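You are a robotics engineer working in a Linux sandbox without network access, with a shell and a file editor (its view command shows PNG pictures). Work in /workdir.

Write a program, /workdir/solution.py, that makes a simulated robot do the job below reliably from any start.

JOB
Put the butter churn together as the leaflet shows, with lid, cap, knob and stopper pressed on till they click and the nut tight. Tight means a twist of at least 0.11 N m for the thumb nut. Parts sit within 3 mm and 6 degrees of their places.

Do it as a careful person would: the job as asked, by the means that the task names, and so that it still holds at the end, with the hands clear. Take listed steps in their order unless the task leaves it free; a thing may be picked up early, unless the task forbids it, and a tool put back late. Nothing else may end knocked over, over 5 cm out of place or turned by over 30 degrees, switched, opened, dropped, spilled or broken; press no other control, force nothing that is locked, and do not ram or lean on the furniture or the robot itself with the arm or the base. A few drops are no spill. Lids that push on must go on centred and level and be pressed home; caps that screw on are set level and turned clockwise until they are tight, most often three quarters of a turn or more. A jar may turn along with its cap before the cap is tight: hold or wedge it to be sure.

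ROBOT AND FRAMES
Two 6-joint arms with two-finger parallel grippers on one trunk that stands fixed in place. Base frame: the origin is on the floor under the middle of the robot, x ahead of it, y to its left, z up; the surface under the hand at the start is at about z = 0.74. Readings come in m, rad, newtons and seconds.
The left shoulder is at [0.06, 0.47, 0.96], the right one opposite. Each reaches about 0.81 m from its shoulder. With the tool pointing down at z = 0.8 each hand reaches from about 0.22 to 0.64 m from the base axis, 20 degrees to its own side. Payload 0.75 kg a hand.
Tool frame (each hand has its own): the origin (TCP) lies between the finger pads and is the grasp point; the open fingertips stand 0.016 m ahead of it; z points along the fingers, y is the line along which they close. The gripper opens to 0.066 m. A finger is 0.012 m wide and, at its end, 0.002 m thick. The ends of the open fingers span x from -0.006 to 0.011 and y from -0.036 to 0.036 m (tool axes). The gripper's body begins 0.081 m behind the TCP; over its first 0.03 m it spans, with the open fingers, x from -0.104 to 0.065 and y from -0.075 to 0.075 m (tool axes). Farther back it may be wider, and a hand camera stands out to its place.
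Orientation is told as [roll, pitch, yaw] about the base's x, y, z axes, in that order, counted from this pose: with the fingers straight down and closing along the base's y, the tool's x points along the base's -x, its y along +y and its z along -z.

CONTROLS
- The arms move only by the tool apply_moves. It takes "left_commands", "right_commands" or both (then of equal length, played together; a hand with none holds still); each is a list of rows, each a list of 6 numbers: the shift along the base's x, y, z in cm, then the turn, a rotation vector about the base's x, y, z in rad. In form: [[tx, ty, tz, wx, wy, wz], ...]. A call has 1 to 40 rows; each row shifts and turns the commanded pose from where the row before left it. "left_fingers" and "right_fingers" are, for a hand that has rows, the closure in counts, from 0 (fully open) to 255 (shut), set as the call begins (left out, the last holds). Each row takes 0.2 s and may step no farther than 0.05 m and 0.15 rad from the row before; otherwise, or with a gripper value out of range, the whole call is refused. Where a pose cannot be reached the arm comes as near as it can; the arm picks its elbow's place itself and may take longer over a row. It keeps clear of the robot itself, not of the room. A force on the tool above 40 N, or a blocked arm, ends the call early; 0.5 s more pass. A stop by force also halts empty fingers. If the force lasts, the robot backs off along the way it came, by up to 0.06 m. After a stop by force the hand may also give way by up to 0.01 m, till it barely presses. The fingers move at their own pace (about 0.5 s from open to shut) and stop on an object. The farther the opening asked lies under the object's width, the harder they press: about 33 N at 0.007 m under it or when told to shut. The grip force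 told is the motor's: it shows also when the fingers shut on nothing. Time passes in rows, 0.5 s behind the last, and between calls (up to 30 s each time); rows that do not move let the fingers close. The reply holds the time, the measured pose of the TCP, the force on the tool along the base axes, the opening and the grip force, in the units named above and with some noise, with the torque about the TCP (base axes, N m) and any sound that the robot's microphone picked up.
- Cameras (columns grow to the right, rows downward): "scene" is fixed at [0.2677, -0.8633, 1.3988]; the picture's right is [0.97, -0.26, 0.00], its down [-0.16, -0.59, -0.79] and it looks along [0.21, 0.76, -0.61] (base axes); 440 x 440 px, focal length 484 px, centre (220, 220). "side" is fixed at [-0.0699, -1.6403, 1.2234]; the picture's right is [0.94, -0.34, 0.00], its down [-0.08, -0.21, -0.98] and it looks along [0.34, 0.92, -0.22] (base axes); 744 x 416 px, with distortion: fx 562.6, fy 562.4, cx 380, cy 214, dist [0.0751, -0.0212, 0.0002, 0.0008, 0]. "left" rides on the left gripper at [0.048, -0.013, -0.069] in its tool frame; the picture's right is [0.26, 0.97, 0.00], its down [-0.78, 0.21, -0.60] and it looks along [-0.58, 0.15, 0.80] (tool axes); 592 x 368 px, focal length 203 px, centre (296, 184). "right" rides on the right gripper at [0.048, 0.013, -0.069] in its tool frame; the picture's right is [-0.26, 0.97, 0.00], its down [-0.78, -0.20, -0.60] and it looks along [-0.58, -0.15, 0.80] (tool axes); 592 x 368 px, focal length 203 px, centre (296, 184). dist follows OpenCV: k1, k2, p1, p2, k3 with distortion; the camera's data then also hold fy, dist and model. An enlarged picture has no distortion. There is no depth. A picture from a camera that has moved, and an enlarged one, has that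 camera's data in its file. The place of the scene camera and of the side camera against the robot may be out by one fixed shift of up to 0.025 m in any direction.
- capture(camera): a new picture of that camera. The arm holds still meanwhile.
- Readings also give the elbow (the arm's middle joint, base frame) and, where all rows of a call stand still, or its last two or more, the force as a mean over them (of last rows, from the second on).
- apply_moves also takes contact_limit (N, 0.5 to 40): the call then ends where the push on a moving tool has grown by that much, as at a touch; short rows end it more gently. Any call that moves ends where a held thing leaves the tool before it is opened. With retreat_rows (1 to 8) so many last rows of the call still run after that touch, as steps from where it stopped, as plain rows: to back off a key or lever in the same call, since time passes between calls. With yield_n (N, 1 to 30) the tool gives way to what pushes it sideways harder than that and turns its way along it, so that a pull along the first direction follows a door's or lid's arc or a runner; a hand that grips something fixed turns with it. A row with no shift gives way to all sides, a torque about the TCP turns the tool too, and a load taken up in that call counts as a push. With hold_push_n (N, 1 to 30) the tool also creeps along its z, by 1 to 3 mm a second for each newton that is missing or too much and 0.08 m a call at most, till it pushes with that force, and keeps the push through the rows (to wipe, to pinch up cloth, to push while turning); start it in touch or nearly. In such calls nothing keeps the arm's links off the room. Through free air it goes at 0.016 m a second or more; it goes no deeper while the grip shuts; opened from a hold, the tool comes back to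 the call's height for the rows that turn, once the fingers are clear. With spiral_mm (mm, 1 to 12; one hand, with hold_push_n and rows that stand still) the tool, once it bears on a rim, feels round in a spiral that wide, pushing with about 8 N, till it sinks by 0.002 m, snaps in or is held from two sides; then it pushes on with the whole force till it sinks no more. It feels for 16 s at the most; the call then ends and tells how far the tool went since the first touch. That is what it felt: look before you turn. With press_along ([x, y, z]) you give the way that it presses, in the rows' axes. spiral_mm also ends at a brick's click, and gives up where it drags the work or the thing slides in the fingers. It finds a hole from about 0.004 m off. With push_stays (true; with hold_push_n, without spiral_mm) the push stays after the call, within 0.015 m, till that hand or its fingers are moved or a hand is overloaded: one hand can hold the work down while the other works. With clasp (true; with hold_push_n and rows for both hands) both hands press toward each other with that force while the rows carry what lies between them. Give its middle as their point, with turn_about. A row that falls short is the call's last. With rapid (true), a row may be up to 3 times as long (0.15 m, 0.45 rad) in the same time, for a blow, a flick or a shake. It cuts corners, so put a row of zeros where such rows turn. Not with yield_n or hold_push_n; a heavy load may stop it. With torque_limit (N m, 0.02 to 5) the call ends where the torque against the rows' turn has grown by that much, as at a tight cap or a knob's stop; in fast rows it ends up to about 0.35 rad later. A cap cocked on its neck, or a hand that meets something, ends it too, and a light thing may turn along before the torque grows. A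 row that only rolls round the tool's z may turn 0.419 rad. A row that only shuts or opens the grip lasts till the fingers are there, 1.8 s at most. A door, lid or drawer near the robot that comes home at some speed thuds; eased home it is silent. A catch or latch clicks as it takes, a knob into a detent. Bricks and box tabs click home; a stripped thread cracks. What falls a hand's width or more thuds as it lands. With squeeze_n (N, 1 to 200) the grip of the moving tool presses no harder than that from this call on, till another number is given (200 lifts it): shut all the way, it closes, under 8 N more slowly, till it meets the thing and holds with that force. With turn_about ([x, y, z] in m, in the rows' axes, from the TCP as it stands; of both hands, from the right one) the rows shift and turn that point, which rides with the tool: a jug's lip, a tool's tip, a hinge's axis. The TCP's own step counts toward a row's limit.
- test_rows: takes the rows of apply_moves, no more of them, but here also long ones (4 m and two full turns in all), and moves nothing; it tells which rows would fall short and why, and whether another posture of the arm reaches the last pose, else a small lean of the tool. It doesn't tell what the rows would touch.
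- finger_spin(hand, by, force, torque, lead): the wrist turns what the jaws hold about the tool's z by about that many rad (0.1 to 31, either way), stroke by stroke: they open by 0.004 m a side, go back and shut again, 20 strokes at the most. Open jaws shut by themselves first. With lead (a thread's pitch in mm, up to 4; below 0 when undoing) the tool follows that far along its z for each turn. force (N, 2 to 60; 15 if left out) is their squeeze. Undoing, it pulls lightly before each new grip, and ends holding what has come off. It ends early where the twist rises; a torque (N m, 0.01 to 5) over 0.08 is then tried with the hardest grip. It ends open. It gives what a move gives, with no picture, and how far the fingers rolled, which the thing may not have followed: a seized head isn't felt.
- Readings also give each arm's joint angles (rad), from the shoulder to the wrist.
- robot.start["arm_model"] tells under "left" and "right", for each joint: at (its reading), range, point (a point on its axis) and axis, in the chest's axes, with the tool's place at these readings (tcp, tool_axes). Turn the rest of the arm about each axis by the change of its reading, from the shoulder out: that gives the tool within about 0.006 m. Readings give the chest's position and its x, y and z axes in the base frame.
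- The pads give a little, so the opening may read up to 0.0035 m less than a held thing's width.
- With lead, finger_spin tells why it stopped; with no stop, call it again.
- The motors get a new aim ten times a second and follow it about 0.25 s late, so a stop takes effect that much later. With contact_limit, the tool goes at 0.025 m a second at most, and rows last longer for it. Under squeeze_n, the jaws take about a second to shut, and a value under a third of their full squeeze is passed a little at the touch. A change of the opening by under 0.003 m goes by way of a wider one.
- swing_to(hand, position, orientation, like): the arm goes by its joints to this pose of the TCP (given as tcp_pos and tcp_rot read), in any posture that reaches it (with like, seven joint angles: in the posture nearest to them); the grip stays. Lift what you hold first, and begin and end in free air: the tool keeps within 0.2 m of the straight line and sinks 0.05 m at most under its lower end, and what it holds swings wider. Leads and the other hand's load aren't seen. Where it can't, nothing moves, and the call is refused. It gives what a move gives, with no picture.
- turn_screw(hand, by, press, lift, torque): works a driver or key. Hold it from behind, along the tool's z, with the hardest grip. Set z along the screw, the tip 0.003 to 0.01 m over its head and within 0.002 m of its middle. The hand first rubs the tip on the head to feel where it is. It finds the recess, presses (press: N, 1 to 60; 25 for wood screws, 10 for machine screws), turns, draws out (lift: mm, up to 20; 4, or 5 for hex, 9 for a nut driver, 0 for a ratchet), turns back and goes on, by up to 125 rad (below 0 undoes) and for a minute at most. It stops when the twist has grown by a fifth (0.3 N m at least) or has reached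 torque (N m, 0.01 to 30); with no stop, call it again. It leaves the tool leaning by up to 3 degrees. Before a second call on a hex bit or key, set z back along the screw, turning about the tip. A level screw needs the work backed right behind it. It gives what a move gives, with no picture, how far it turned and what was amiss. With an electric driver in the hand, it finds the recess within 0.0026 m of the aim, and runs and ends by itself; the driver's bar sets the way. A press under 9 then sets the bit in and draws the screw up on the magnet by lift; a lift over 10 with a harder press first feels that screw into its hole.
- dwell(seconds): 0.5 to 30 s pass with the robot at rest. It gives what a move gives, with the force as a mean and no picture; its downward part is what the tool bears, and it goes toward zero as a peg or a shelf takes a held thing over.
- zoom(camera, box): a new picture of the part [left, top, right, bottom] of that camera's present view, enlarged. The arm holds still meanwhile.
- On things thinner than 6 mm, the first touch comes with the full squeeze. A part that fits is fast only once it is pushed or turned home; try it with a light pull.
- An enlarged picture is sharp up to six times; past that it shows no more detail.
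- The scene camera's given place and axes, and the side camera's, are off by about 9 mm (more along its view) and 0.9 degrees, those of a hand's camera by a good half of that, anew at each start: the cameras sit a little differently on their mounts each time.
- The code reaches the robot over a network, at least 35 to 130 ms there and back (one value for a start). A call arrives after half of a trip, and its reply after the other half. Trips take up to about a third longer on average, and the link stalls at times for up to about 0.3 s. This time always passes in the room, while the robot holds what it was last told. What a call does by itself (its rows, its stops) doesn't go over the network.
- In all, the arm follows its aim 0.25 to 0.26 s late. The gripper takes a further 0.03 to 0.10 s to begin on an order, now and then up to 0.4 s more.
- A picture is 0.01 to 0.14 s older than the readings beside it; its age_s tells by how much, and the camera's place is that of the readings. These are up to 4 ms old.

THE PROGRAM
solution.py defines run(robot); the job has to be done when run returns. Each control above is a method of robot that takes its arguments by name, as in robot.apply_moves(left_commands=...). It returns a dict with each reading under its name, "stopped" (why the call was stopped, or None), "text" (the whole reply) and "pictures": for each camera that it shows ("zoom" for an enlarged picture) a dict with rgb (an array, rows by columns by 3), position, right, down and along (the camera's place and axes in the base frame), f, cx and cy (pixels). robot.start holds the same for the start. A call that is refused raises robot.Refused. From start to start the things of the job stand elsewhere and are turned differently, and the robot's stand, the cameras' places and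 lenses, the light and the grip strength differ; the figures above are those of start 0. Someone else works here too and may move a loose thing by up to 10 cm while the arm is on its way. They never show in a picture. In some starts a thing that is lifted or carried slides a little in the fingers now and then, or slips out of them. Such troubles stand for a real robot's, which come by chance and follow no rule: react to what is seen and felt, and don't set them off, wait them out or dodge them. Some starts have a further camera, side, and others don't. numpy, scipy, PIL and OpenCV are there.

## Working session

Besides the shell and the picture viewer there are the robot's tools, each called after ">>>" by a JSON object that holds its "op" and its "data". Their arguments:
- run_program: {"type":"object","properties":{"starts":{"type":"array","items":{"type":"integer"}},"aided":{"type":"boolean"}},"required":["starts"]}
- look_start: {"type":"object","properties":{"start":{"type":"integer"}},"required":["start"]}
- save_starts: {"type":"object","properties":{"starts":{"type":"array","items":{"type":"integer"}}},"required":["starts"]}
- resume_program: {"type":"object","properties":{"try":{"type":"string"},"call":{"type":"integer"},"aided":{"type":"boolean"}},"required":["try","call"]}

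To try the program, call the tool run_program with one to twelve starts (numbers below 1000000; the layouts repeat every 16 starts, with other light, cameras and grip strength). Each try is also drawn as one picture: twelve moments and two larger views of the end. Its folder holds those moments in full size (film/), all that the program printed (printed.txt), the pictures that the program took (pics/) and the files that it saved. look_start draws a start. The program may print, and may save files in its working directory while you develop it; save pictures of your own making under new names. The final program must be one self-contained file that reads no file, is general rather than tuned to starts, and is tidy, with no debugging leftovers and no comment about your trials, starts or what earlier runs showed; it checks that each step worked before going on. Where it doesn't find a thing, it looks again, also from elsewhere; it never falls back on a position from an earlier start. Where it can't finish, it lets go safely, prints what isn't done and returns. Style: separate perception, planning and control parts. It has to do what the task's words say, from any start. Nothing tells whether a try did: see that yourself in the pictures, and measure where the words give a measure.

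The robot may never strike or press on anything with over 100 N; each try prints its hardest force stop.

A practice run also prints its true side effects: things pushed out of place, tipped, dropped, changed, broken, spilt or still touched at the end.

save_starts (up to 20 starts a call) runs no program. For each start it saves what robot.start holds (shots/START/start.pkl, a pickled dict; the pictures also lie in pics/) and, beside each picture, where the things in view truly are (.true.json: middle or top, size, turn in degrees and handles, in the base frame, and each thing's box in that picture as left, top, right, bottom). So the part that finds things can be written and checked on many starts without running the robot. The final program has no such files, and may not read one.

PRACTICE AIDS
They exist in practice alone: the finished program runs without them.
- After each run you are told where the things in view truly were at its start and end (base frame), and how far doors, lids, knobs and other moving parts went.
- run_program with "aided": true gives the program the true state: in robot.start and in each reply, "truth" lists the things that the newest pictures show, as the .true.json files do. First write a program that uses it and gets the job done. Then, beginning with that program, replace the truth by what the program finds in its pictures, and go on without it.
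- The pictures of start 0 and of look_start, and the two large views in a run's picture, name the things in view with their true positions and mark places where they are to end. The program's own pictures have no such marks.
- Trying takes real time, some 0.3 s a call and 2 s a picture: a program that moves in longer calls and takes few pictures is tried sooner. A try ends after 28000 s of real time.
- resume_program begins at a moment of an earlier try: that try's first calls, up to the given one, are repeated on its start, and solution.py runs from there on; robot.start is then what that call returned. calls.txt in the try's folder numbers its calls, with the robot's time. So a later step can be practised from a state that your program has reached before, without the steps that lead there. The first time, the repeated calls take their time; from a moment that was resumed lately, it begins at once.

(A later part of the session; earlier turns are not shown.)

```bash
cd /workdir && cat src/a_geometry.py src/b_shapes.py
```

```text
"""Puts the butter churn together with two arms, guided by the hand cameras.

The file has five parts: geometry, models of the things, perception, planning
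and control; the job at the end strings them together. Poses are 4 x 4
matrices, lengths are metres unless a name or comment says millimetres.
"""
import itertools

import cv2
import numpy as np
from scipy import ndimage
from scipy.spatial import ConvexHull
from scipy.spatial.transform import Rotation

# =============================================================================
# Geometry
# =============================================================================

MM = 1e-3
DEG = np.pi / 180
X, Y, Z = np.eye(3)
TOOL_DOWN = np.diag([-1.0, 1.0, -1.0])


def unit(v):
    v = np.asarray(v, float)
    return v / np.maximum(np.linalg.norm(v, axis=-1, keepdims=True), 1e-12)


def norm(v):
    return float(np.linalg.norm(v))


def turn(vector):
    return cv2.Rodrigues(np.asarray(vector, float))[0]


def turn_vector(matrix):
    return Rotation.from_matrix(matrix).as_rotvec()


def turn_onto(a, b):
    """The smallest rotation that takes direction a to direction b."""
    axis = np.cross(unit(a), unit(b))
    if norm(axis) < 1e-9 and np.dot(a, b) < 0:
        axis = np.cross(a, [0.3, 0.5, 0.8])
    return turn(unit(axis) * angle_between(a, b))


def angle_between(a, b):
    return float(np.arccos(np.clip(unit(a) @ unit(b), -1, 1)))


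def wrap(angle, period=2 * np.pi):
    return (angle + period / 2) % period - period / 2


def heading(v):
    return float(np.arctan2(v[1], v[0]))


def pose(position=(0, 0, 0), rotation=None):
    result = np.eye(4)
    result[:3, 3] = position
    if rotation is not None:
        result[:3, :3] = rotation
    return result


def spun(angle, position=(0, 0, 0)):
    return pose(position, turn(Z * angle))


def inverse(frame):
    return pose(-frame[:3, :3].T @ frame[:3, 3], frame[:3, :3].T)


def carry(frame, points):
    return np.asarray(points, float) @ frame[:3, :3].T + frame[:3, 3]


def shifted(frame, shift):
    return pose(frame[:3, 3] + shift, frame[:3, :3])


def turned_about(frame, rotation, pivot):
    return pose(pivot + rotation @ (frame[:3, 3] - pivot), rotation @ frame[:3, :3])


def between(a, b, share):
    step = turn_vector(b[:3, :3] @ a[:3, :3].T)
    return pose(a[:3, 3] + share * (b[:3, 3] - a[:3, 3]), turn(share * step) @ a[:3, :3])


def gap(a, b):
    """Distance and angle between two poses."""
    return norm(a[:3, 3] - b[:3, 3]), norm(turn_vector(a[:3, :3] @ b[:3, :3].T))


def tool_rotation(bearing, tilt=0.0, roll=0.0):
    """Fingers down, leaning out along the bearing by tilt, rolled about themselves."""
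    return turn(Z * bearing) @ turn(-Y * tilt) @ TOOL_DOWN @ turn(Z * roll)


class Kinematics:
    """One arm: waist, shoulder, elbow and a three-joint wrist, with the same signs on both sides."""

    USED = [0, 1, 3, 4, 5, 6]
    WRIST_TO_TOOL = np.array([[0, 0, 1.0], [0, 1, 0], [-1, 0, 0]])

    def __init__(self, start, hand):
        model = start["arm_model"][hand]
        point, axis = (np.array(model[key])[self.USED] for key in ("point", "axis"))
        at = np.array(model["at"])[self.USED]
        self.shoulder = np.array(start["chest position"]) + point[1]
        self.upper = norm(point[2] - point[1])
        self.fore = norm(point[4] - point[2])
        self.hand = norm(np.array(model["tcp"]) - point[4])
        mirror = np.sign(axis[0, 2])
        self.signs = np.array([mirror, 1, 1, mirror, 1, mirror])
        self.crook = np.arccos((point[2] - point[1])[2] / self.upper) - at[1]
        self.limits = np.sort(np.array(model["range"])[self.USED] * self.signs[:, None], axis=1)

    def joints_of(self, angles):
        return np.array(angles)[self.USED] * self.signs

    def angles_of(self, q):
        return [float(a) for a in np.insert(q * self.signs, 2, 0.0)]

    def bearing(self, point):
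        return heading(point - self.shoulder)

    def reach(self, point):
        return norm((point - self.shoulder)[:2])

    def slack(self, tool):
        """How much farther the wrist could go from the shoulder."""
        return self.upper + self.fore - norm(tool[:3, 3] - tool[:3, 2] * self.hand - self.shoulder)

    def chain(self, q):
        """Axis and place of each joint, and the tool's pose."""
        waist = turn(Z * q[0])
        elbow = self.shoulder + waist @ turn(Y * (q[1] + self.crook)) @ Z * self.upper
        fore = waist @ turn(Y * (q[1] + q[2] - np.pi / 2))
        wrist = elbow + fore[:, 0] * self.fore
        rolled = fore @ turn(X * q[3])
        bent = rolled @ turn(Y * q[4])
        tool = pose(wrist + bent[:, 0] * self.hand, bent @ turn(X * q[5]) @ self.WRIST_TO_TOOL)
        axes = np.array([Z, waist[:, 1], waist[:, 1], fore[:, 0], rolled[:, 1], bent[:, 0]])
        return axes, np.array([self.shoulder, self.shoulder, elbow, wrist, wrist, wrist]), tool

    def forward(self, q):
        return self.chain(q)[2]

    def jacobian(self, q):
        axes, places, tool = self.chain(q)
        return np.hstack([np.cross(axes, tool[:3, 3] - places), axes]).T

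    def solve(self, tool, slack=0.0):
        """Joint angles for a tool pose, or None where the arm keeps less than slack in hand."""
        wrist = tool[:3, 3] - tool[:3, 2] * self.hand - self.shoulder
        span, a, b = norm(wrist), self.upper, self.fore
        if not 0.12 < span < a + b - slack - 1e-5:
            return None
        waist = heading(wrist)
        shoulder = (np.arccos(wrist[2] / span) - self.crook
                    - np.arccos((a * a + span * span - b * b) / (2 * a * span)))
        elbow = np.pi + self.crook - np.arccos((a * a + b * b - span * span) / (2 * a * b))
        m = (turn(Z * waist) @ turn(Y * (shoulder + elbow - np.pi / 2))).T @ tool[:3, :3] @ self.WRIST_TO_TOOL.T
        q = np.array([waist, shoulder, elbow, np.arctan2(m[1, 0], -m[2, 0]),
                      np.arccos(np.clip(m[0, 0], -1, 1)), np.arctan2(m[0, 1], m[0, 2])])
        if slack and (np.any(q < self.limits[:, 0] + 0.1) or np.any(q > self.limits[:, 1] - 0.1)
                      or q[4] < 0.2 or abs(q[3]) > 1.7):
            return None
        return q


# =============================================================================
# Models of the things
# =============================================================================

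class Shape:
    """Creases, round walls and solid cores of a rigid thing. Built in mm, kept in metres.

    A crease sample is a row of: point, tangent, the normals of its two faces,
    whether it is convex, and how far it lies inside its own core.
    A spot is a row of: point, normal and the number of its material.
    """

    def __init__(self):
        self.creases = np.zeros((0, 14))
        self.spots = np.zeros((0, 7))
        self.walls, self.cylinders, self.blocks = [], [], []

    def crease(self, points, tangents, first, second, convex=True, inset=0.0):
        columns = np.broadcast_arrays(np.asarray(points, float) * MM, tangents, first, second)
        flags = np.tile([convex, inset * MM], (len(columns[0]), 1))
        self.creases = np.vstack([self.creases, np.hstack([*columns, flags])])

    def spot(self, points, normals, material):
        points, normals = np.broadcast_arrays(np.asarray(points, float) * MM, normals)
        number = np.full((len(points), 1), MATERIALS.index(material))
        self.spots = np.vstack([self.spots, np.hstack([points, normals, number])])

    def lathe(self, profile, material=None, at=(0, 0), faint=(), solid=True):
        """A turned form. The (radius, height) profile runs out, up and in again round the material."""
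        profile, centre = np.array(profile, float), np.r_[at, 0.0]
        steps = np.diff(profile, axis=0)
        normals = unit(steps[:, ::-1] * [1, -1])
        for k, (radius, height) in enumerate(profile):
            a, b = max(k - 1, 0), min(k, len(steps) - 1)
            if radius == 0 or k in faint:
                continue
            ring = circle(round(8 * np.sqrt(round(radius))) * 2)
            convex = steps[a, 0] * steps[b, 1] - steps[a, 1] * steps[b, 0] >= 0
            sunk = normals[a, 0] < -0.1 and normals[b, 1] < 0.99
            self.crease(centre + ring * radius + Z * height, np.cross(Z, ring),
                        ring * normals[a, 0] + Z * normals[a, 1], ring * normals[b, 0] + Z * normals[b, 1],
                        convex, 4.0 * sunk)
        for (r0, z0), (r1, z1), normal in zip(profile, profile[1:], normals):
            if z1 > z0:
                self.walls.append(np.array([*at, r0, z0, r1, z1]) * MM)
                if solid:
                    self.cylinders.append(np.array([*at, min(r0, r1) - 0.25, z0, z1]) * MM)
            length = np.hypot(r1 - r0, z1 - z0)
            if material and length > 2.5 and z1 >= z0:
                for share in (0.5,) if length < 9 else (0.25, 0.75):
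                    ring = circle(10)
                    self.spot(centre + ring * (r0 + share * (r1 - r0)) + Z * (z0 + share * (z1 - z0)),
                              ring * normal[0] + Z * normal[1], material)
        return self

    def prism(self, outline, low, high, material=None, hidden=(), step=2.0, hole=False):
        """A convex outline (anticlockwise) drawn up from low to high; hidden sides join other material."""
        corners = np.c_[np.array(outline, float), np.zeros(len(outline))]
        sides = np.roll(corners, -1, axis=0) - corners
        normals = np.cross(unit(sides), Z)
        for k, (corner, side, normal) in enumerate(zip(corners, sides, normals)):
            if k in hidden:
                continue
            along = corner + spread(norm(side), step)[:, None] * side
            self.crease(along + Z * high, unit(side), -normal if hole else normal, Z)
            if hole:
                continue
            self.crease(along + Z * low, unit(side), normal, -Z)
            if (k - 1) % len(corners) not in hidden and normal @ normals[k - 1] < 0.8:
                heights = low + spread(high - low, 1.5 * step) * (high - low)
                self.crease(corner + heights[:, None] * Z, Z, normal, normals[k - 1])
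            if material and norm(side) > 8:
                grid = [corner + u * side + Z * (low + v * (high - low)) for u in (0.2, 0.5, 0.8) for v in (0.3, 0.7)]
                self.spot(grid, normal, material)
        if not hole:
            if material:
                self.spot((corners + corners.mean(axis=0)) / 2 + Z * high, Z, material)
            offsets = np.r_[np.sum(normals * corners, axis=1), high, -low] - 0.12
            self.blocks.append(np.c_[np.vstack([normals, Z, -Z]), offsets * MM])
        return self

    def taper(self, near, far, material=None, step=1.5):
        """A block between two rings of corners; of the far ring's own edges none is drawn."""
        near, far = np.array(near, float), np.array(far, float)
        middle = np.mean([near, far], axis=(0, 1))

        def outward(a, b, c):
            normal = unit(np.cross(b - a, c - a))
            return normal * np.sign(normal @ (a - middle))

        following = np.roll(near, -1, axis=0)
        faces = [outward(*corners) for corners in zip(near, following, far)]
        end = outward(*near[:3])
        for k, face in enumerate(faces):
            for goal, neighbour in ((following[k], end), (far[k], faces[k - 1])):
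                edge = goal - near[k]
                self.crease(near[k] + spread(norm(edge), step)[:, None] * edge, unit(edge), face, neighbour)
        if material:
            self.spot((near + following + far + np.roll(far, -1, axis=0)) / 4, np.array(faces), material)
        return self.solid(np.vstack([near, far]))

    def solid(self, corners):
        planes = np.unique(ConvexHull(corners).equations.round(5), axis=0)
        self.blocks.append(np.c_[planes[:, :3], (-planes[:, 3] - 0.12) * MM])
        return self

    def teeth(self, count, phase, flank, low, high):
        """Gear teeth; the flank is a list of (radius, half width) from root to tip."""
        outline = np.array([(r, -w) for r, w in flank] + [(r, w) for r, w in flank[::-1]])
        for k in range(count):
            rotation = turn(Z * (phase + 2 * np.pi * k / count))[:2, :2]
            self.prism(outline @ rotation.T, low, high, hidden=(len(outline) - 1,), step=3.0)
        return self

    def joined(self, other, frame):
        """This shape with another one on it, which stands upright in the given frame."""
        whole = Shape()
        rotation, shift = frame[:3, :3], frame[:3, 3]
        creases, spots = other.creases.copy(), other.spots.copy()
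        creases[:, :12] = (creases[:, :12].reshape(-1, 3) @ rotation.T).reshape(-1, 12)
        spots[:, :6] = (spots[:, :6].reshape(-1, 3) @ rotation.T).reshape(-1, 6)
        creases[:, :3] += shift
        spots[:, :3] += shift
        whole.creases, whole.spots = np.vstack([self.creases, creases]), np.vstack([self.spots, spots])

        def foot(row):
            return carry(frame, [row[0], row[1], 0])[:2]

        whole.walls = self.walls + [np.r_[foot(w), w[2:] + [0, shift[2], 0, shift[2]]] for w in other.walls]
        whole.cylinders = self.cylinders + [np.r_[foot(c), c[2], c[3:] + shift[2]] for c in other.cylinders]
        whole.blocks = self.blocks + [np.c_[b[:, :3] @ rotation.T, b[:, 3] + b[:, :3] @ rotation.T @ shift]
                                      for b in other.blocks]
        return whole

    def hides(self, points, eye):
        """Which of the points the shape covers from the eye, both in its own frame."""
        rays = eye - points
        covered = np.zeros(len(points), bool)
        with np.errstate(divide="ignore", invalid="ignore"):
            for x, y, radius, low, high in self.cylinders:
                flat = points[:, :2] - (x, y)
                a, b = np.sum(rays[:, :2] ** 2, axis=1), np.sum(flat * rays[:, :2], axis=1)
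                root = np.sqrt(b * b - a * (np.sum(flat ** 2, axis=1) - radius ** 2))
                ends = (np.array([[low + 0.1 * MM], [high - 0.1 * MM]]) - points[:, 2]) / rays[:, 2]
                enter = np.maximum(np.maximum((-b - root) / a, ends.min(axis=0)), 0)
                covered |= enter < np.minimum(np.minimum((root - b) / a, ends.max(axis=0)), 1)
            for planes in self.blocks:
                rate = planes[:, :3] @ rays.T
                share = (planes[:, 3:] - planes[:, :3] @ points.T) / rate
                covered |= (np.where(rate < 0, share, 0).max(axis=0) < np.where(rate >= 0, share, 1).min(axis=0))
        return covered

    def outline(self, eye):
        """Points and tangents of all edges that show from the eye."""
        rows = self.creases
        rays = unit(eye - rows[:, :3])
        first, second = (np.sum(rays * rows[:, k:k + 3], axis=1) > 0.03 for k in (6, 9))
        keep = np.where(rows[:, 12] > 0, first | second, first & second)
        points, tangents, insets = [rows[keep, :3]], [rows[keep, 3:6]], [rays[keep] * rows[keep, 13:]]
        for x, y, r0, z0, r1, z1 in self.walls:
            flat = eye[:2] - (x, y)
            cosine = (r0 + (r1 - r0) / (z1 - z0) * (eye[2] - z0)) / max(norm(flat), 1e-6)
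            if abs(cosine) > 0.97:
                continue
            for side in (-1, 1):
                out = turn(Z * (heading(flat) + side * np.arccos(cosine)))[:, 0]
                low, high = out * r0 + (x, y, z0), out * r1 + (x, y, z1)
                shares = spread(z1 - z0, max(1.3 * MM, (z1 - z0) / 25))
                points.append(low + shares[:, None] * (high - low))
                tangents.append(np.tile(unit(high - low), (len(shares), 1)))
                insets.append(np.zeros((len(shares), 3)))
        points, tangents, insets = map(np.vstack, (points, tangents, insets))
        seen = ~self.hides(points + insets, eye)
        return points[seen], tangents[seen]

    def patches(self, eye):
        """Points and materials of the spots that show from the eye."""
        rows = self.spots[np.sum(unit(eye - self.spots[:, :3]) * self.spots[:, 3:6], axis=1) > 0.25]
        rows = rows[~self.hides(rows[:, :3], eye)]
        return rows[:, :3], rows[:, 6].astype(int)


def circle(count):
    angles = np.arange(count) * 2 * np.pi / count
    return np.c_[np.cos(angles), np.sin(angles), np.zeros(count)]


def spread(length, step):
    count = max(1, round(length / step))
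    return (np.arange(count) + 0.5) / count


def box(x0, x1, half):
    return np.array([(x0, -half), (x1, -half), (x1, half), (x0, half)])


MATERIALS = ["red", "blue", "wood", "brass", "black", "ivory", "steel"]
```

```bash
cd /workdir && cat calib_shapes.py src/b2_parts.py src/c_fit.py
```

```text
def mk(name,d):
    S=Shape()
    if name=='jaws':
        for side in (-1,1):
            def ring(z,a,b,i,o): return [(x,side*(d['w']/2+y),z) for x,y in ((a,i),(a,o),(-b,o),(-b,i))]
            S.taper(ring(16,d['a0'],d['b0'],d['i0'],d['o0']),ring(-22,d['a1'],d['b1'],d['i1'],d['o1']),'black')
        return S
    if name=='cap': return S.lathe([(0,0),(d['r'],0),(d['r'],d['h1']),(d['r2'],d['h']),(0,d['h'])],'black')
    if name=='knob': return S.lathe([(0,0),(d['r'],0),(d['r'],d['h1']),(d['r2'],d['h']),(0,d['h'])],'wood')
    if name=='stopper': return S.lathe([(0,0),(d['r0'],0),(d['r1'],d['h0']),(d['r1'],d['h1']),(d['r'],d['h1']),(d['r'],d['h2']),(d['r2'],d['h']),(0,d['h'])],'blue',faint=(2,))
    if name=='nut': return S.lathe([(0,0),(d['r0'],0),(d['r'],d['h0']),(d['r'],d['h1']),(d['r2'],d['h']),(d['ri'],d['h']),(d['ri'],2)],'steel',faint=(6,))
    if name=='gear':
        S.lathe([(0,0),(d['r'],0),(d['r'],d['h']),(5.5,d['h'])],'brass',faint=(3,))
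        S.teeth(12,15*DEG,[(d['r'],d['w0']),(12,d['w1']),(d['rt'],d['w2'])],d['z0'],d['h']-d['z0'])
        return S.prism(box(-d['s'],d['s'],d['s']),0,d['h'],hole=True)
    if name=='wheel':
        S.lathe([(0,0),(d['r'],0),(d['r'],d['h']),(d['rh'],d['h']),(d['rh'],d['hh']),(d['ri'],d['hh']),(d['ri'],9)],'ivory',faint=(6,))
        S.teeth(int(d['n']),d['ph']*DEG,[(d['r'],d['w0']),(d['rm'],d['w1']),(d['rt'],d['w2'])],d['z0'],d['h']-d['z0'])
        S.prism(box(9,d['L'],d['aw']),d['a0'],d['a1'],'ivory',hidden=(3,))
        return S.lathe([(d['rp'],d['a1']),(d['rp'],d['p1']),(d['rp2'],d['ph1']),(0,d['ph1'])],'steel',at=(d['px'],0))
    if name=='lid':
        S.lathe([(d['ru'],0),(d['ru'],d['h0']),(d['r'],d['h0']),(d['r'],d['h']),(12,d['h'])],'red',faint=(4,))
        S.lathe([(d['rb'],d['hb']),(d['rbi'],d['hb']),(d['rbi'],5)],'brass',faint=(2,))
        S.lathe([(d['rf'],d['h']),(d['rf'],d['hf']),(d['rfi'],d['hf']),(d['rfi'],5)],'red',at=(d['fx'],0),faint=(3,))
        S.lathe([(d['rs'],d['h']),(d['rs'],d['hs']),(d['rp'],d['hs'])],'red',at=(d['px'],0),faint=(2,))
        return S.lathe([(d['rp'],d['hs']),(d['rp'],d['hp']),(d['rt'],d['hp']),(d['rt'],d['ht1']),(d['rt2'],d['ht']),(0,d['ht'])],'steel',at=(d['px'],0))
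    if name=='jar':
        S.lathe([(d['r'],d['z0']),(d['r'],d['h']),(d['ri'],d['h'])],solid=False)
        S.lathe([(d['ro'],d['zr']),(d['rr'],d['zr'])],solid=False)
        return S.lathe([(d['rs'],d['zf']),(d['rs'],d['hs']),(d['rf'],d['hs']),(d['rh'],d['hf']),(d['rh'],8)],'ivory',faint=(4,))
    if name=='paddle':
        S.lathe([(0,0),(d['r0'],0),(d['r'],d['h0']),(d['r'],d['h1']),(2.5,d['h1'])],'steel',faint=(2,4))
        S.prism(box(-d['s'],d['s'],d['s']),d['h1'],d['h2'],step=1.5)
        S.lathe([(d['rp'],d['h2']),(d['rp'],d['h3']),(d['rp2'],d['h']),(0,d['h'])])
        for k in range(4):
            lo,hi=(d['b0'],d['b1']) if k%2==0 else (d['b2'],d['b3'])
            S.prism(box(d['bi'],d['bo'],d['bw'])@turn(Z*k*np.pi/2)[:2,:2].T,lo,hi,'wood',step=3.5)
        return S
DIM=dict(
cap=dict(r=8,h1=11,r2=6,h=13),knob=dict(r=9.5,h1=30,r2=7,h=32),
stopper=dict(r0=7.8,r1=9.8,h0=3.5,h1=10,r=13,h2=20,r2=11,h=22),
nut=dict(r0=12,r=13.1,h0=1,h1=11,r2=12,h=12,ri=4.1),
gear=dict(r=9.5,h=9.5,w0=1.6,w1=1.1,rt=14,w2=.4,z0=.2,s=3.8),
wheel=dict(r=22.5,h=8,rh=11,hh=28,ri=5,n=25,ph=0,w0=1.7,rm=25.5,w1=1.2,rt=27.5,w2=.4,z0=.2,L=58,aw=7,a0=24,a1=28,rp=3.5,p1=44.5,rp2=2.3,ph1=46,px=52),
lid=dict(ru=50,h0=9,r=58,h=15,rb=11,hb=15.4,rbi=5,rf=13,hf=27,rfi=10,fx=-34,rs=11,hs=17,px=37,rp=4.7,hp=46,rt=3.8,ht1=56,rt2=2.5,ht=57.5),
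jar=dict(r=55.5,z0=1,h=130,ri=52,ro=54,zr=1.5,rr=44,rs=11,zf=7,hs=23,rf=8.3,rh=4.6,hf=19),
paddle=dict(r0=3,r=4.5,h0=2,h1=131,s=3,h2=141,rp=2.3,h3=146.5,rp2=1.4,h=148,b0=24,b1=52,b2=60,b3=88,bi=5,bo=41,bw=2.5))

DIM['jaws']=dict(w=66,a0=6,b0=6,i0=0,o0=2,a1=17,b1=17,i1=3,o1=16)
DIM['jaws']=dict(w=66,a0=6,b0=3.94,i0=-.1,o0=1.63,a1=13.53,b1=17.53,i1=3.73,o1=18.59)
DIM['knob'].update(r2=7.5)
DIM['gear'].update(r=9.45,h=9.6,w0=1.3,w1=1.1,w2=.4,z0=.1,s=3.55)
DIM['nut'].update(r=13,h1=10.5,h=11.5,ri=4.2)
DIM['wheel'].update(n=26,r=23.5,h=9.4,rm=26,rt=28,w0=1.3,w1=1.25,w2=.35,hh=30,ri=5.35,L=58.2,aw=7,a0=24,a1=28.7,rp=2.9,p1=44.6,rp2=2.3,ph1=45.5,px=51)
DIM['lid'].update(h0=8.5,rb=11.5,rbi=5.35,rf=14,hf=25.8,rfi=10.5,rs=11.2,hs=16.7,px=38.1,rp=4.9,hp=47.7,rt=4,ht1=55.5,rt2=3,ht=57.5)
DIM['stopper'].update(h2=19.8)
DIM['jar'].update(ri=52,ro=54,rr=42.3,hs=24.7,rf=8.35,rh=5.3,hf=20)
DIM['paddle'].update(r=5,r0=3.5,h1=129.5,s=3.2,h2=139,rp=2.5,h3=146,rp2=1.7,h=147.8,b0=23.5,b1=50,b2=56.5,b3=83,bi=6,bw=2.75)


FULL_OPENING = 0.066
FINGERTIP = np.array([3.0, 0, 16.0]) * MM
TABLE, BOARD = 0.74, 0.748
POST, FILLER, CRANK = 38.1, -34.0, 51.0


def finger_ring(z, opening, side):
    """Corners of a finger's section, in mm."""
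    back = 16 - z
    near, far, inner, outer = 8 + 0.198 * back, -1.94 - 0.358 * back, 0.101 * back - 0.1, 1.63 + 0.446 * back
    return [(x, side * (opening / MM / 2 + y), z) for x, y in ((near, inner), (near, outer), (far, outer), (far, inner))]


def jaws(opening):
    """The two fingers in the tool's frame."""
    shape = Shape()
    for side in (-1, 1):
        shape.taper(finger_ring(16, opening, side), finger_ring(-22, opening, side), "black")
        shape.solid(finger_ring(-21, opening, side) + finger_ring(-42, opening, side))
        shape.solid([(x, side * (opening / MM / 2 + y), z) for y in (6.2, 31) for x, z in
                     ((-24, -41), (20, -39), (26.5, -45), (28, -52), (24, -58), (20, -80), (-25, -80))])
    return shape


class Part:
    """A loose thing: its looks, its bulk as cylinders (x, y, radius, low, high), and how it is held.

    The fingertips close on the grip point, along the part's y turned by one of the grip's turns.
    period is the turn after which it looks the same, 0 for a round thing.
    """

    def __init__(self, name, shape, bulk, material, grip, width, turns=None, period=0.0, lies=None):
        self.name, self.shape, self.material, self.period, self.lies = name, shape, material, period, lies
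        self.bulk, self.grip, self.width = np.array(bulk) * MM, np.array(grip) * MM, width * MM
        self.turns = None if turns is None else np.array(turns) * DEG
        self.hull = np.vstack([circle(12 if r < 0.02 else 24) * r + (x, y, z) for x, y, r, low, high in self.bulk
                               for z in np.linspace(low, high, 2 + int((high - low) / 0.03))])
        self.height = self.hull[:, 2].max()
        self.middle = np.array([0, 0, self.height / 2])
        self.size = float(np.ptp(self.hull, axis=0).max())


def _m(n): return mk(n, DIM[n])


PARTS = {part.name: part for part in [
    Part("jar", _m("jar"), [(0, 0, 56, 0, 130)], None, (0, 53.7, 108), 4),
    Part("paddle", _m("paddle"), [(0, 0, 6, 0, 148), (0, 0, 41, 23, 83)], "wood", (0, 0, 124), 10,
         period=np.pi, lies=112),
    Part("lid", _m("lid"), [(0, 0, 58, 0, 15), (POST, 0, 5, 15, 58), (FILLER, 0, 14, 15, 26)], "red",
         (POST, 0, 32), 10, turns=(90, 270), period=2 * np.pi),
    Part("gear", _m("gear"), [(0, 0, 14, 0, 9.6)], "brass", (0, 0, 2.5), 27,
         turns=range(0, 360, 30), period=np.pi / 2),
    Part("cap", _m("cap"), [(0, 0, 8, 0, 13)], "black", (0, 0, 3.5), 16, lies=90),
    Part("wheel", _m("wheel"), [(0, 0, 28, 0, 9.5), (0, 0, 11, 9, 30), (22, 0, 7, 23, 29), (36, 0, 7, 23, 29),
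                                (CRANK, 0, 8, 23, 29), (CRANK, 0, 3, 29, 46)], "ivory", (0, 0, 15), 22,
         turns=(0, 180), period=2 * np.pi),
    Part("nut", _m("nut"), [(0, 0, 13.3, 0, 11.5)], "steel", (0, 0, 3.5), 26),
    Part("knob", _m("knob"), [(0, 0, 9.5, 0, 32)], "wood", (0, 0, 14), 19, lies=90),
    Part("stopper", _m("stopper"), [(0, 0, 10, 0, 10), (0, 0, 13, 10, 22)], "blue", (0, 0, 12.5), 26, lies=75),
]}
# =============================================================================
# Perception
# =============================================================================

class View:
    """A picture with the pose of its camera and the things that stand in its way."""

    def __init__(self, picture, camera=None, screens=()):
        self.rgb = picture["rgb"]
        self.f, self.centre = picture["f"], np.array([picture["cx"], picture["cy"]]) - 0.5
        self.camera = camera_pose(picture) if camera is None else camera
        self.screens = list(screens)
        self.size = np.array(self.rgb.shape[1::-1])
        self.tones = np.log(self.rgb.astype(np.float32) + 20)
        self.blurs = {}

    @property
    def eye(self):
        return self.camera[:3, 3]

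    def blurred(self, sigma):
        if sigma not in self.blurs:
            self.blurs[sigma] = cv2.GaussianBlur(self.tones, (0, 0), sigma)
        return self.blurs[sigma]

    def project(self, points):
        local = (np.asarray(points) - self.eye) @ self.camera[:3, :3]
        return self.centre + self.f * local[..., :2] / np.maximum(local[..., 2:], 1e-3)

    def ray(self, pixels):
        flat = (np.asarray(pixels, float) - self.centre) / self.f
        return unit(np.concatenate([flat, np.ones_like(flat[..., :1])], axis=-1) @ self.camera[:3, :3].T)

    def on_level(self, pixels, height):
        rays = self.ray(pixels)
        return self.eye + rays * (height - self.eye[2]) / np.minimum(rays[..., 2:], -1e-3)

    def scale(self, point):
        """Pixels per metre at a point."""
        return self.f / max((point - self.eye) @ self.camera[:3, 2], 0.02)

    def shows(self, points, margin=3):
        pixels = self.project(points)
        free = np.all((pixels > margin) & (pixels < self.size - 1 - margin), axis=1)
        for shape, frame in self.screens:
            back = inverse(frame)
            free &= ~shape.hides(carry(back, points), carry(back, self.eye))
        return free

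    def edges(self, shape, frame):
        """A shape's edge points in its own frame, their pixels and their normals in the picture."""
        points, tangents = shape.outline(carry(inverse(frame), self.eye))
        placed = carry(frame, points)
        pixels = self.project(placed)
        along = self.project(placed + tangents @ frame[:3, :3].T * 1e-4) - pixels
        keep = self.shows(placed) & (np.hypot(*along.T) > 0.15e-4 * self.scale(frame[:3, 3]))
        return points[keep], pixels[keep], unit(along[keep])[:, ::-1] * [1, -1]

    def steps(self, pixels, normals, pace, reach=9, most=4):
        """Offsets and strengths of the strongest colour steps across each edge point."""
        image = self.blurred(round(max(0.6, 0.55 * pace), 1))
        offsets = np.arange(-reach - 2, reach + 3) * pace
        across = pixels[:, None] + offsets[None, :, None] * normals[:, None]
        aside = (normals[:, ::-1] * [1, -1])[:, None] * max(pace, 1.2)
        lines = [cv2.remap(image, (across + k * aside).astype(np.float32), None, cv2.INTER_LINEAR,
                           borderMode=cv2.BORDER_REPLICATE) for k in (-1, 0, 1)]
        mean = sum(lines) / 3
        slope = np.sqrt(np.mean((mean[:, 2:] - mean[:, :-2]) ** 2, axis=2))
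        sideways = np.sqrt(np.mean((lines[2] - lines[0])[:, 2:-2] ** 2, axis=2)) * pace / max(pace, 1.2)
        left, middle, right = slope[:, :-2], slope[:, 1:-1], slope[:, 2:]
        peak = (middle > left) & (middle >= right) & (middle > 1.3 * sideways)
        faint = max(0.02, 2.5 * np.median(slope.min(axis=1) + np.quantile(slope, 0.3, axis=1)))
        strength = np.where(peak, middle ** 2 / (middle ** 2 + (1.5 * faint) ** 2), 0)
        place = offsets[2:-2] + pace * 0.5 * (left - right) / np.minimum(left - 2 * middle + right, -1e-6) * peak
        best = np.argsort(-middle * peak, axis=1)[:, :most]
        return np.take_along_axis(place, best, 1), np.take_along_axis(strength, best, 1)


def camera_pose(picture):
    axes = Rotation.from_matrix(np.array([picture["right"], picture["down"], picture["along"]]).T)
    return pose(picture["position"], axes.as_matrix())


class Fit:
    """A fitted pose, the share of the edges that were found, and the pose's uncertainty."""

    def __init__(self, frame, score=0.0, count=0, spread_of_pose=None):
        self.frame, self.score, self.count, self.covariance = frame, score, count, spread_of_pose
        self.colour, self.hand = 0.5, None

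    @property
    def merit(self):
        return self.score * (0.5 + 0.5 * self.colour) * min(1.0, self.count / 40)

    def doubt(self, point=(0, 0, 0)):
        """Standard deviation of a point of the thing, in its worst direction."""
        if self.covariance is None:
            return np.inf
        rates = np.hstack([np.eye(3), np.cross(np.eye(3), np.asarray(point, float)).T])
        return float(np.sqrt(np.linalg.eigvalsh(rates @ self.covariance @ rates.T)[-1]))


def fit_pose(shape, guess, views, search=2 * MM, freedom=(20 * MM, 0.3, 0.3), anchor=None):
    """Moves a shape from a guess until its edges lie on the pictures' edges.

    freedom says how far the place, the lean and the spin may differ from the anchor's.
    A thing that changes between the views has a list of shapes.
    """
    shapes = shape if isinstance(shape, list) else [shape] * len(views)
    frame, anchor = guess.copy(), guess if anchor is None else anchor
    stiffness = np.diag(1 / np.repeat(freedom, (3, 2, 1)) ** 2)
    finest = min(1 / view.scale(frame[:3, 3]) for view in views)
    widths = [search]
    while widths[-1] > 3.5 * finest:
        widths.append(widths[-1] * 0.55)
    for width in widths + [widths[-1]]:
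        matches = []
        for view, shown in zip(views, shapes):
            points, pixels, normals = view.edges(shown, frame)
            if len(points) >= 8:
                scale = view.scale(carry(frame, points.mean(axis=0)))
                pace = max(0.8, width * scale / 7)
                offsets, strengths = view.steps(pixels, normals, pace)
                matches.append((view, points, normals, np.sum(pixels * normals, axis=1)[:, None] + offsets,
                                strengths, max(0.7, width * scale / 4), scale))
        if not matches:
            return Fit(guess)
        for ease in (1.6, 1.2, 1.0, 0.8):
            normal = stiffness.copy()
            pull = stiffness @ np.r_[frame[:3, :3].T @ (anchor[:3, 3] - frame[:3, 3]),
                                     turn_vector(frame[:3, :3].T @ anchor[:3, :3])]
            for view, points, normals, found, strengths, sigma, _ in matches:
                misses, rates = edge_misses(view, frame, points, normals, found)
                likely = strengths * np.exp(-0.5 * (misses / (sigma * ease)) ** 2)
                weights = likely / (likely.sum(axis=1, keepdims=True) + 0.15) / (sigma * ease) ** 2
                normal += rates.T @ (rates * weights.sum(axis=1)[:, None])
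                pull += rates.T @ np.sum(weights * misses, axis=1)
            step = np.linalg.solve(normal, pull)
            frame = frame @ pose(step[:3], turn(step[3:]))
    hits = []
    for view, points, normals, found, strengths, _, scale in matches:
        misses, _ = edge_misses(view, frame, points, normals, found)
        hits.append(np.max(strengths * np.exp(-0.5 * (misses / max(0.9, 0.18 * MM * scale)) ** 2), axis=1))
    hits = np.concatenate(hits)
    return Fit(frame, float(hits.mean()), len(hits), np.linalg.inv(normal))


def edge_misses(view, frame, points, normals, found):
    """Pixels from each edge point to its candidates, and how they change with the pose."""
    seen = inverse(view.camera) @ frame
    local = carry(seen, points)
    flat = local[:, :2] / local[:, 2:]
    misses = found - np.sum((view.centre + view.f * flat) * normals, axis=1)[:, None]
    gradient = view.f / local[:, 2:] * np.c_[normals, -np.sum(normals * flat, axis=1)] @ seen[:3, :3]
    return misses, np.hstack([gradient, np.cross(points, gradient)])
```

```bash
cd /workdir && cat src/c2_search.py src/c3_eye.py src/d_plan.py
```

```text
# Hue in degrees, its tolerance, and the least and greatest saturation of each coloured material.
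HUES = {"red": (0, 14, 0.36, 1.0), "blue": (213, 22, 0.42, 1.0), "wood": (28, 10, 0.33, 0.78),
        "brass": (42, 13, 0.62, 1.0), "ivory": (36, 22, 0.10, 0.36)}


def ramp(values, low, high):
    return np.clip((values - low) / (high - low), 0, 1)


def material_maps(rgb):
    """For each material, how well each pixel's colour suits it."""
    hue, saturation, value = cv2.split(cv2.cvtColor(rgb.astype(np.float32) / 255, cv2.COLOR_RGB2HSV))
    maps = {name: ramp(np.abs(wrap(hue - middle, 360)), 1.5 * width, 0.7 * width) * ramp(value, 0.06, 0.14)
            * ramp(saturation, low - 0.06, low + 0.04) * ramp(saturation, high + 0.1, high)
            for name, (middle, width, low, high) in HUES.items()}
    maps["ivory"] *= ramp(value, 0.25, 0.45)
    maps["black"] = ramp(value, 0.36, 0.2) * ramp(saturation * value, 0.12, 0.05)
    maps["steel"] = ramp(saturation, 0.35, 0.2) * ramp(value, 0.12, 0.25)
    return np.array([maps[name] for name in MATERIALS])


def direction_maps(view):
    """For each of eight directions, how clear an edge with that normal lies near each pixel."""
    across, down = (cv2.Sobel(view.blurred(0.7), cv2.CV_32F, *order) / 4 for order in ((1, 0), (0, 1)))
    xx, yy, xy = (np.mean(a * b, axis=2) for a, b in ((across, across), (down, down), (across, down)))
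    power, angle = np.hypot(xx - yy, 2 * xy), np.arctan2(2 * xy, xx - yy) / 2
    clear = power / (power + max(0.05, 2.5 * np.sqrt(np.median(power))) ** 2)
    maps = [(clear * np.cos(angle - k * np.pi / 8) ** 12).astype(np.float32) for k in range(8)]
    return np.array([0.5 * m + 0.5 * cv2.dilate(m, np.ones((3, 3))) for m in maps])


def aimed(view, point, scale, half):
    """The view turned toward a point, at so many pixels per metre there and so many to each side."""
    rotation = turn_onto(view.camera[:3, 2], point - view.eye) @ view.camera[:3, :3]
    f = scale * norm(point - view.eye)
    source, target = (np.array([[a, 0, c[0]], [0, a, c[1]], [0, 0, 1]])
                      for a, c in ((view.f, view.centre), (f, (half, half))))
    warp = source @ view.camera[:3, :3].T @ rotation @ np.linalg.inv(target)
    smooth = cv2.GaussianBlur(view.rgb, (0, 0), max(0.3, 0.4 * view.scale(point) / scale))
    rgb = cv2.warpPerspective(smooth, warp, (2 * half + 1,) * 2, flags=cv2.INTER_LINEAR | cv2.WARP_INVERSE_MAP,
                              borderMode=cv2.BORDER_REPLICATE)
    return View({"rgb": rgb, "f": f, "cx": half + 0.5, "cy": half + 0.5}, pose(view.eye, rotation))


def slide(shape, guesses, view, radius, grain):
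    """Slides each guessed pose across the view; gives (score, pose) at its best place, best first."""
    outlines = []
    for guess in guesses:
        points, _, _ = view.edges(shape, guess)
        outlines.append(carry(guess, points))
    shown = np.vstack(outlines)
    if len(shown) < 8:
        return []
    middle = (shown.min(axis=0) + shown.max(axis=0)) / 2
    scale = min(1 / grain, view.scale(middle))
    travel = int(radius * scale) + 1
    size = int(np.linalg.norm(shown - middle, axis=1).max() * scale * 1.3) + 2
    local = aimed(view, middle, scale, travel + size)
    local.screens = view.screens
    maps = np.concatenate([direction_maps(local), material_maps(local.rgb)])
    windows = np.lib.stride_tricks.sliding_window_view(maps, (2 * travel + 1,) * 2, axis=(1, 2))
    offsets = np.hypot(*np.mgrid[-travel:travel + 1, -travel:travel + 1]) / travel
    results = []
    for guess in guesses:
        _, pixels, normals = local.edges(shape, guess)
        spots, materials = shape.patches(carry(inverse(guess), view.eye))
        seen = local.shows(carry(guess, spots))
        directions = np.round(np.arctan2(normals[:, 1], normals[:, 0]) * 8 / np.pi).astype(int) % 8
        scores = -0.05 * offsets ** 2
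        for weight, layers, places in ((0.7, directions, pixels),
                                       (0.3, 8 + materials[seen], local.project(carry(guess, spots[seen])))):
            some = np.random.default_rng(0).permutation(len(layers))[:300]
            if len(some):
                columns, rows = np.clip(np.round(places[some]).astype(int) - travel, 0, 2 * size).T
                scores = scores + weight * windows[layers[some], rows, columns].mean(axis=0)
        row, column = np.unravel_index(np.argmax(scores), scores.shape)
        ray = local.ray(local.centre + (column - travel, row - travel))
        results.append((scores[row, column], turned_about(guess, turn_onto(middle - view.eye, ray), view.eye)))
    return sorted(results, key=lambda result: -result[0])


def colour_share(shape, frame, view):
    """How well the picture's colours agree with the shape's materials."""
    spots, materials = shape.patches(carry(inverse(frame), view.eye))
    spots = carry(frame, spots)
    seen = view.shows(spots)
    if not seen.any():
        return 0.5
    pixels = view.project(spots[seen]).astype(np.float32)[None]
    colours = cv2.remap(cv2.blur(view.rgb, (3, 3)), pixels, None, cv2.INTER_LINEAR)
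    return float(material_maps(colours)[materials[seen], 0, np.arange(seen.sum())].mean())


def best_fit(shape, guesses, view, radius, freedom, depths=(0,), keep=4):
    """Searches a view round the guesses, nearer and farther too, and fits the likeliest."""
    size = float(np.ptp(shape.creases[:, :3], axis=0).max())
    grain = float(np.clip(size / 50, 0.4 * MM, 1.3 * MM))
    middle = shape.creases[:, :3].mean(axis=0)
    guesses = [shifted(guess, unit(carry(guess, middle) - view.eye) * depth) for guess in guesses for depth in depths]
    best = Fit(guesses[0])
    for _, guess in slide(shape, guesses, view, radius, grain)[:keep]:
        fit = fit_pose(shape, guess, [view], max(3.5 * grain, 2 * MM), freedom)
        fit.colour = colour_share(shape, fit.frame, view)
        if fit.merit > best.merit:
            best = fit
    return best


class HandCamera:
    """The camera on one hand. It measures its own place from the fingers, and the hand's true lean from
    things known to stand upright, so that it can tell where the fingers truly point."""

    def __init__(self, robot, arm):
        self.robot, self.arm = robot, arm
        self.first = robot.start["pictures"][arm.hand]
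        self.given = inverse(arm.tool) @ camera_pose(self.first)
        self.mount = self.given.copy()
        self.lean = np.zeros(3)

    def twist(self, point):
        return turn(turn(Z * self.arm.body.bearing(point)) @ self.lean)

    def true(self, tool):
        return pose(tool[:3, 3], self.twist(tool[:3, 3]) @ tool[:3, :3])

    def as_read(self, hand):
        return pose(hand[:3, 3], self.twist(hand[:3, 3]).T @ hand[:3, :3])

    @property
    def hand(self):
        return self.true(self.arm.tool)

    def view(self, points=None, margin=0.0, screens=()):
        """A new picture, enlarged to the given points and a margin round them."""
        wide = View(self.first, self.hand @ self.mount)
        picture = take_picture(self.robot, self.arm.hand, wide, points, margin)
        self.arm.notice(camera_pose(picture) @ inverse(self.given))
        hand = self.hand
        view = View(picture, hand @ self.mount, [(jaws(self.arm.width), hand), *screens])
        view.hand = hand
        return view

    def locate(self, shape, guesses, radius, freedom=(10 * MM, 0.08, 0.2), depths=(0,), screens=(), keep=4):
        """Finds a shape within a radius of the guesses, and looks closer where that pays."""
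        corners = shape.creases[::5, :3]
        view = self.view(np.vstack([carry(guess, corners) for guess in guesses]), radius, screens)
        fit = best_fit(shape, guesses, view, radius, freedom, depths, keep)
        if fit.merit > 0.15 and radius > 0.25 * np.ptp(corners, axis=0).max():
            view = self.view(carry(fit.frame, corners), 3 * MM, screens)
            fit = best_fit(shape, [fit.frame], view, 3 * MM, freedom, (-2 * MM, 0, 2 * MM), 2)
        fit.hand = view.hand
        SHOW(view, shape, fit)  #dev
        return fit

    def level(self, fit, gain=1.0):
        """Learns the hand's lean from a thing that stands upright; moves the fit to match."""
        correction = turn(gain * turn_vector(turn_onto(fit.frame[:3, 2], Z)))
        pivot = fit.hand[:3, 3]
        self.lean = turn(-Z * self.arm.body.bearing(pivot)) @ turn_vector(correction @ self.twist(pivot))
        fit.frame, fit.hand = (turned_about(frame, correction, pivot) for frame in (fit.frame, fit.hand))

    def finger_views(self):
        """The fingers as they stand, wide and enlarged, in the tool's frame."""
        tips = carry(self.hand, [FINGERTIP + Y * side * self.arm.width / 2 for side in (-1, 1)])
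        views = [self.view(), self.view(tips, 0.018)]
        for view in views:
            view.camera, view.screens = self.given, []
        return [(jaws(self.arm.width), view) for view in views]

    def calibrate(self, sights):
        shapes, views = map(list, zip(*sights))
        guesses = [pose(unit(FINGERTIP - self.given[:3, 3]) * depth) for depth in np.arange(-14, 15, 4) * MM]
        fit = max((fit_pose(shapes, guess, views, 3 * MM, (6 * MM, 0.01, 0.01), pose())
                   for _, guess in slide(shapes[0], guesses, views[0], 0.016, 0.5 * MM)[:3]), key=lambda f: f.score)
        self.mount = inverse(fit.frame) @ self.given
        log('calib', self.arm.hand, round(fit.score, 2), fit.frame[:3, 3] * 1e3, turn_vector(fit.frame[:3, :3]) / DEG)  #dev
        return fit.score > 0.55


def take_picture(robot, camera, wide, points=None, margin=0.0):
    """The camera's whole picture, or the part of it that holds the points."""
    if points is not None:
        points = np.asarray(points)
        pixels = wide.project(points)
        border = (margin * (1.0 + 0.5 * np.linalg.norm(pixels - wide.centre, axis=1) / wide.f)
                  * np.array([wide.scale(point) for point in points]))[:, None]
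        low, high = (np.clip(corner, 0, wide.size) for corner in
                     ((pixels - border).min(axis=0), (pixels + border).max(axis=0)))
        share = max(np.max((high - low) / wide.size), 1 / 6)
        if share < 0.85:
            half = wide.size * share / 2
            middle = np.clip((low + high) / 2, half, wide.size - half)
            box = [int(round(v)) for v in (*(middle - half), *(middle + half))]
            return robot.zoom(camera=camera, box=box)["pictures"]["zoom"]
    return robot.capture(camera=camera)["pictures"][camera]


# =============================================================================
# Planning
# =============================================================================

def lattice(low, high, step):
    """Points on the faces of a box given in mm."""
    axes = [np.linspace(a, b, 2 + int((b - a) / step)) for a, b in zip(low, high)]
    points = np.array(list(itertools.product(*axes)))
    return points[np.any((points == low) | (points == high), axis=1)] * MM


HAND_BODY = np.vstack([lattice((-22, -75, -111), (22, 75, -81), 24), lattice((38, -22, -105), (76, 22, -60), 24),
                       lattice((-104, -22, -140), (-20, 22, -95), 24), lattice((-30, -35, -225), (30, 35, -111), 36)])


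def finger_points(opening):
    rings = np.array([finger_ring(z, opening, side) for side in (-1, 1) for z in (16, 10, 3, -5, -14, -24, -36, -48, -62)])
    return np.vstack([rings, (rings + np.roll(rings, 1, axis=1)) / 2]).reshape(-1, 3) * MM


class Room:
    """Where the things are believed to be, and how much space is left round them."""

    def __init__(self):
        self.places = {}

    def clearance(self, points, without=()):
        """The least distance from the points to any thing, to the robot's stand and to the back of the table."""
        least = np.min(np.maximum(points[:, 0] - 0.17, points[:, 2] - 0.85))
        least = min(least, np.min(BACK - points[:, 0] + 0.35 * np.maximum(points[:, 2] - TABLE - 0.06, 0)
                                  + np.maximum(TABLE + 0.05 - points[:, 2], 0) * 5))
        for name, frame in self.places.items():
            if name in without:
                continue
            part = PARTS[name]
            local = (points - frame[:3, 3]) @ frame[:3, :3]
            local = local[np.abs(local - part.middle).max(axis=1) < part.size + 0.03][:, None]
            if len(local):
                out = np.linalg.norm(local[..., :2] - part.bulk[:, :2], axis=2) - part.bulk[:, 2]
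                up = np.maximum(part.bulk[:, 3] - local[..., 2], local[..., 2] - part.bulk[:, 4])
                least = min(least, np.min(np.hypot(np.maximum(out, 0), np.maximum(up, 0))
                                          + np.minimum(np.maximum(out, up), 0)))
        return float(least)

    def hand_clearance(self, hand, opening, without=()):
        """The space round the fingers, and that round the hand's body less what it needs beyond them."""
        body = carry(hand, HAND_BODY)
        return min(self.clearance(carry(hand, finger_points(opening)), without),
                   self.clearance(body) - 0.006, body[:, 2].min() - BOARD - 0.012)


BACK = 0.76


def grip_pose(part, spin, lean, sideways=FINGERTIP[0]):
    """The tool's pose in a part's frame, with the fingers leaning about the line on which they close."""
    rotation = turn(Z * spin) @ turn(Y * lean) @ TOOL_DOWN
    point = part.grip + Z * 4 * MM * abs(np.sin(lean))
    if part.name == "jar":
        point = turn(Z * spin) @ point
    return pose(point - rotation @ [sideways, 0, FINGERTIP[2]], rotation)


def route(body, room, start, goal, points, without=(), margin=0.02):
    """Joint angles along a way between two tool poses on which the points that ride with the tool stay clear."""
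    first, last = body.solve(start), body.solve(goal)

    def space(q):
        _, places, tool = body.chain(q)
        riding = carry(tool, points)
        forearm = places[2] + np.linspace(0, 1, 7)[:, None] * (places[3] - places[2])
        return min(room.clearance(riding, without), room.clearance(forearm, without) - 0.035,
                   riding[:, 2].min() - BOARD + 0.01)

    def elbow_step(a, b):
        return 0.04 if min(body.slack(body.forward(q)) for q in (a, b)) < 0.045 else 0.1

    def steps(a, b):
        distance, angle = gap(body.forward(a), body.forward(b))
        count = int(max(distance / 0.02, angle / 0.1, np.abs(a - b).max() / 0.1, abs(a[2] - b[2]) / elbow_step(a, b))) + 1
        return [a + (b - a) * k / count for k in range(1, count + 1)]

    def raised(tool, height, reach):
        bearing = body.bearing(tool[:3, 3])
        reach = min(reach, body.reach(tool[:3, 3]))
        place = body.shoulder + turn(Z * bearing) @ X * reach
        return body.solve(pose([*place[:2], max(height, tool[2, 3])], tool[:3, :3]), 0.02)

    ways = [[first, last]]
    for height, reach in itertools.product(np.arange(0.80, 1.16, 0.04), (1.0, 0.56, 0.5, 0.42, 0.33, 0.25)):
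        a, b = raised(start, height, reach), raised(goal, height, reach)
        ways += [[first, *vias, last] for vias in ([a], [b], [a, b]) if all(q is not None for q in vias)]

    def length(way):
        return sum(gap(body.forward(a), body.forward(b))[0] + 0.02 for a, b in zip(way, way[1:]))

    ends = [(body.forward(q)[:3, 3], space(q)) for q in (first, last)]
    best, best_lack = None, np.inf
    for way in sorted(ways, key=length):
        joints, lack = [q for a, b in zip(way, way[1:]) for q in steps(a, b)], 0.0
        for q in joints:
            at = body.forward(q)[:3, 3]
            needed = min(margin, *(room_left - 0.002 + 0.15 * norm(at - end) for end, room_left in ends))
            lack = max(lack, needed - space(q))
            if lack >= best_lack:
                break
        if lack < best_lack:
            best, best_lack = joints, lack
        if lack <= 0:
            break
    if best_lack > 0: log('route lacks', round(best_lack, 4))  #dev
    return best if best_lack < 0.6 * margin else None
```

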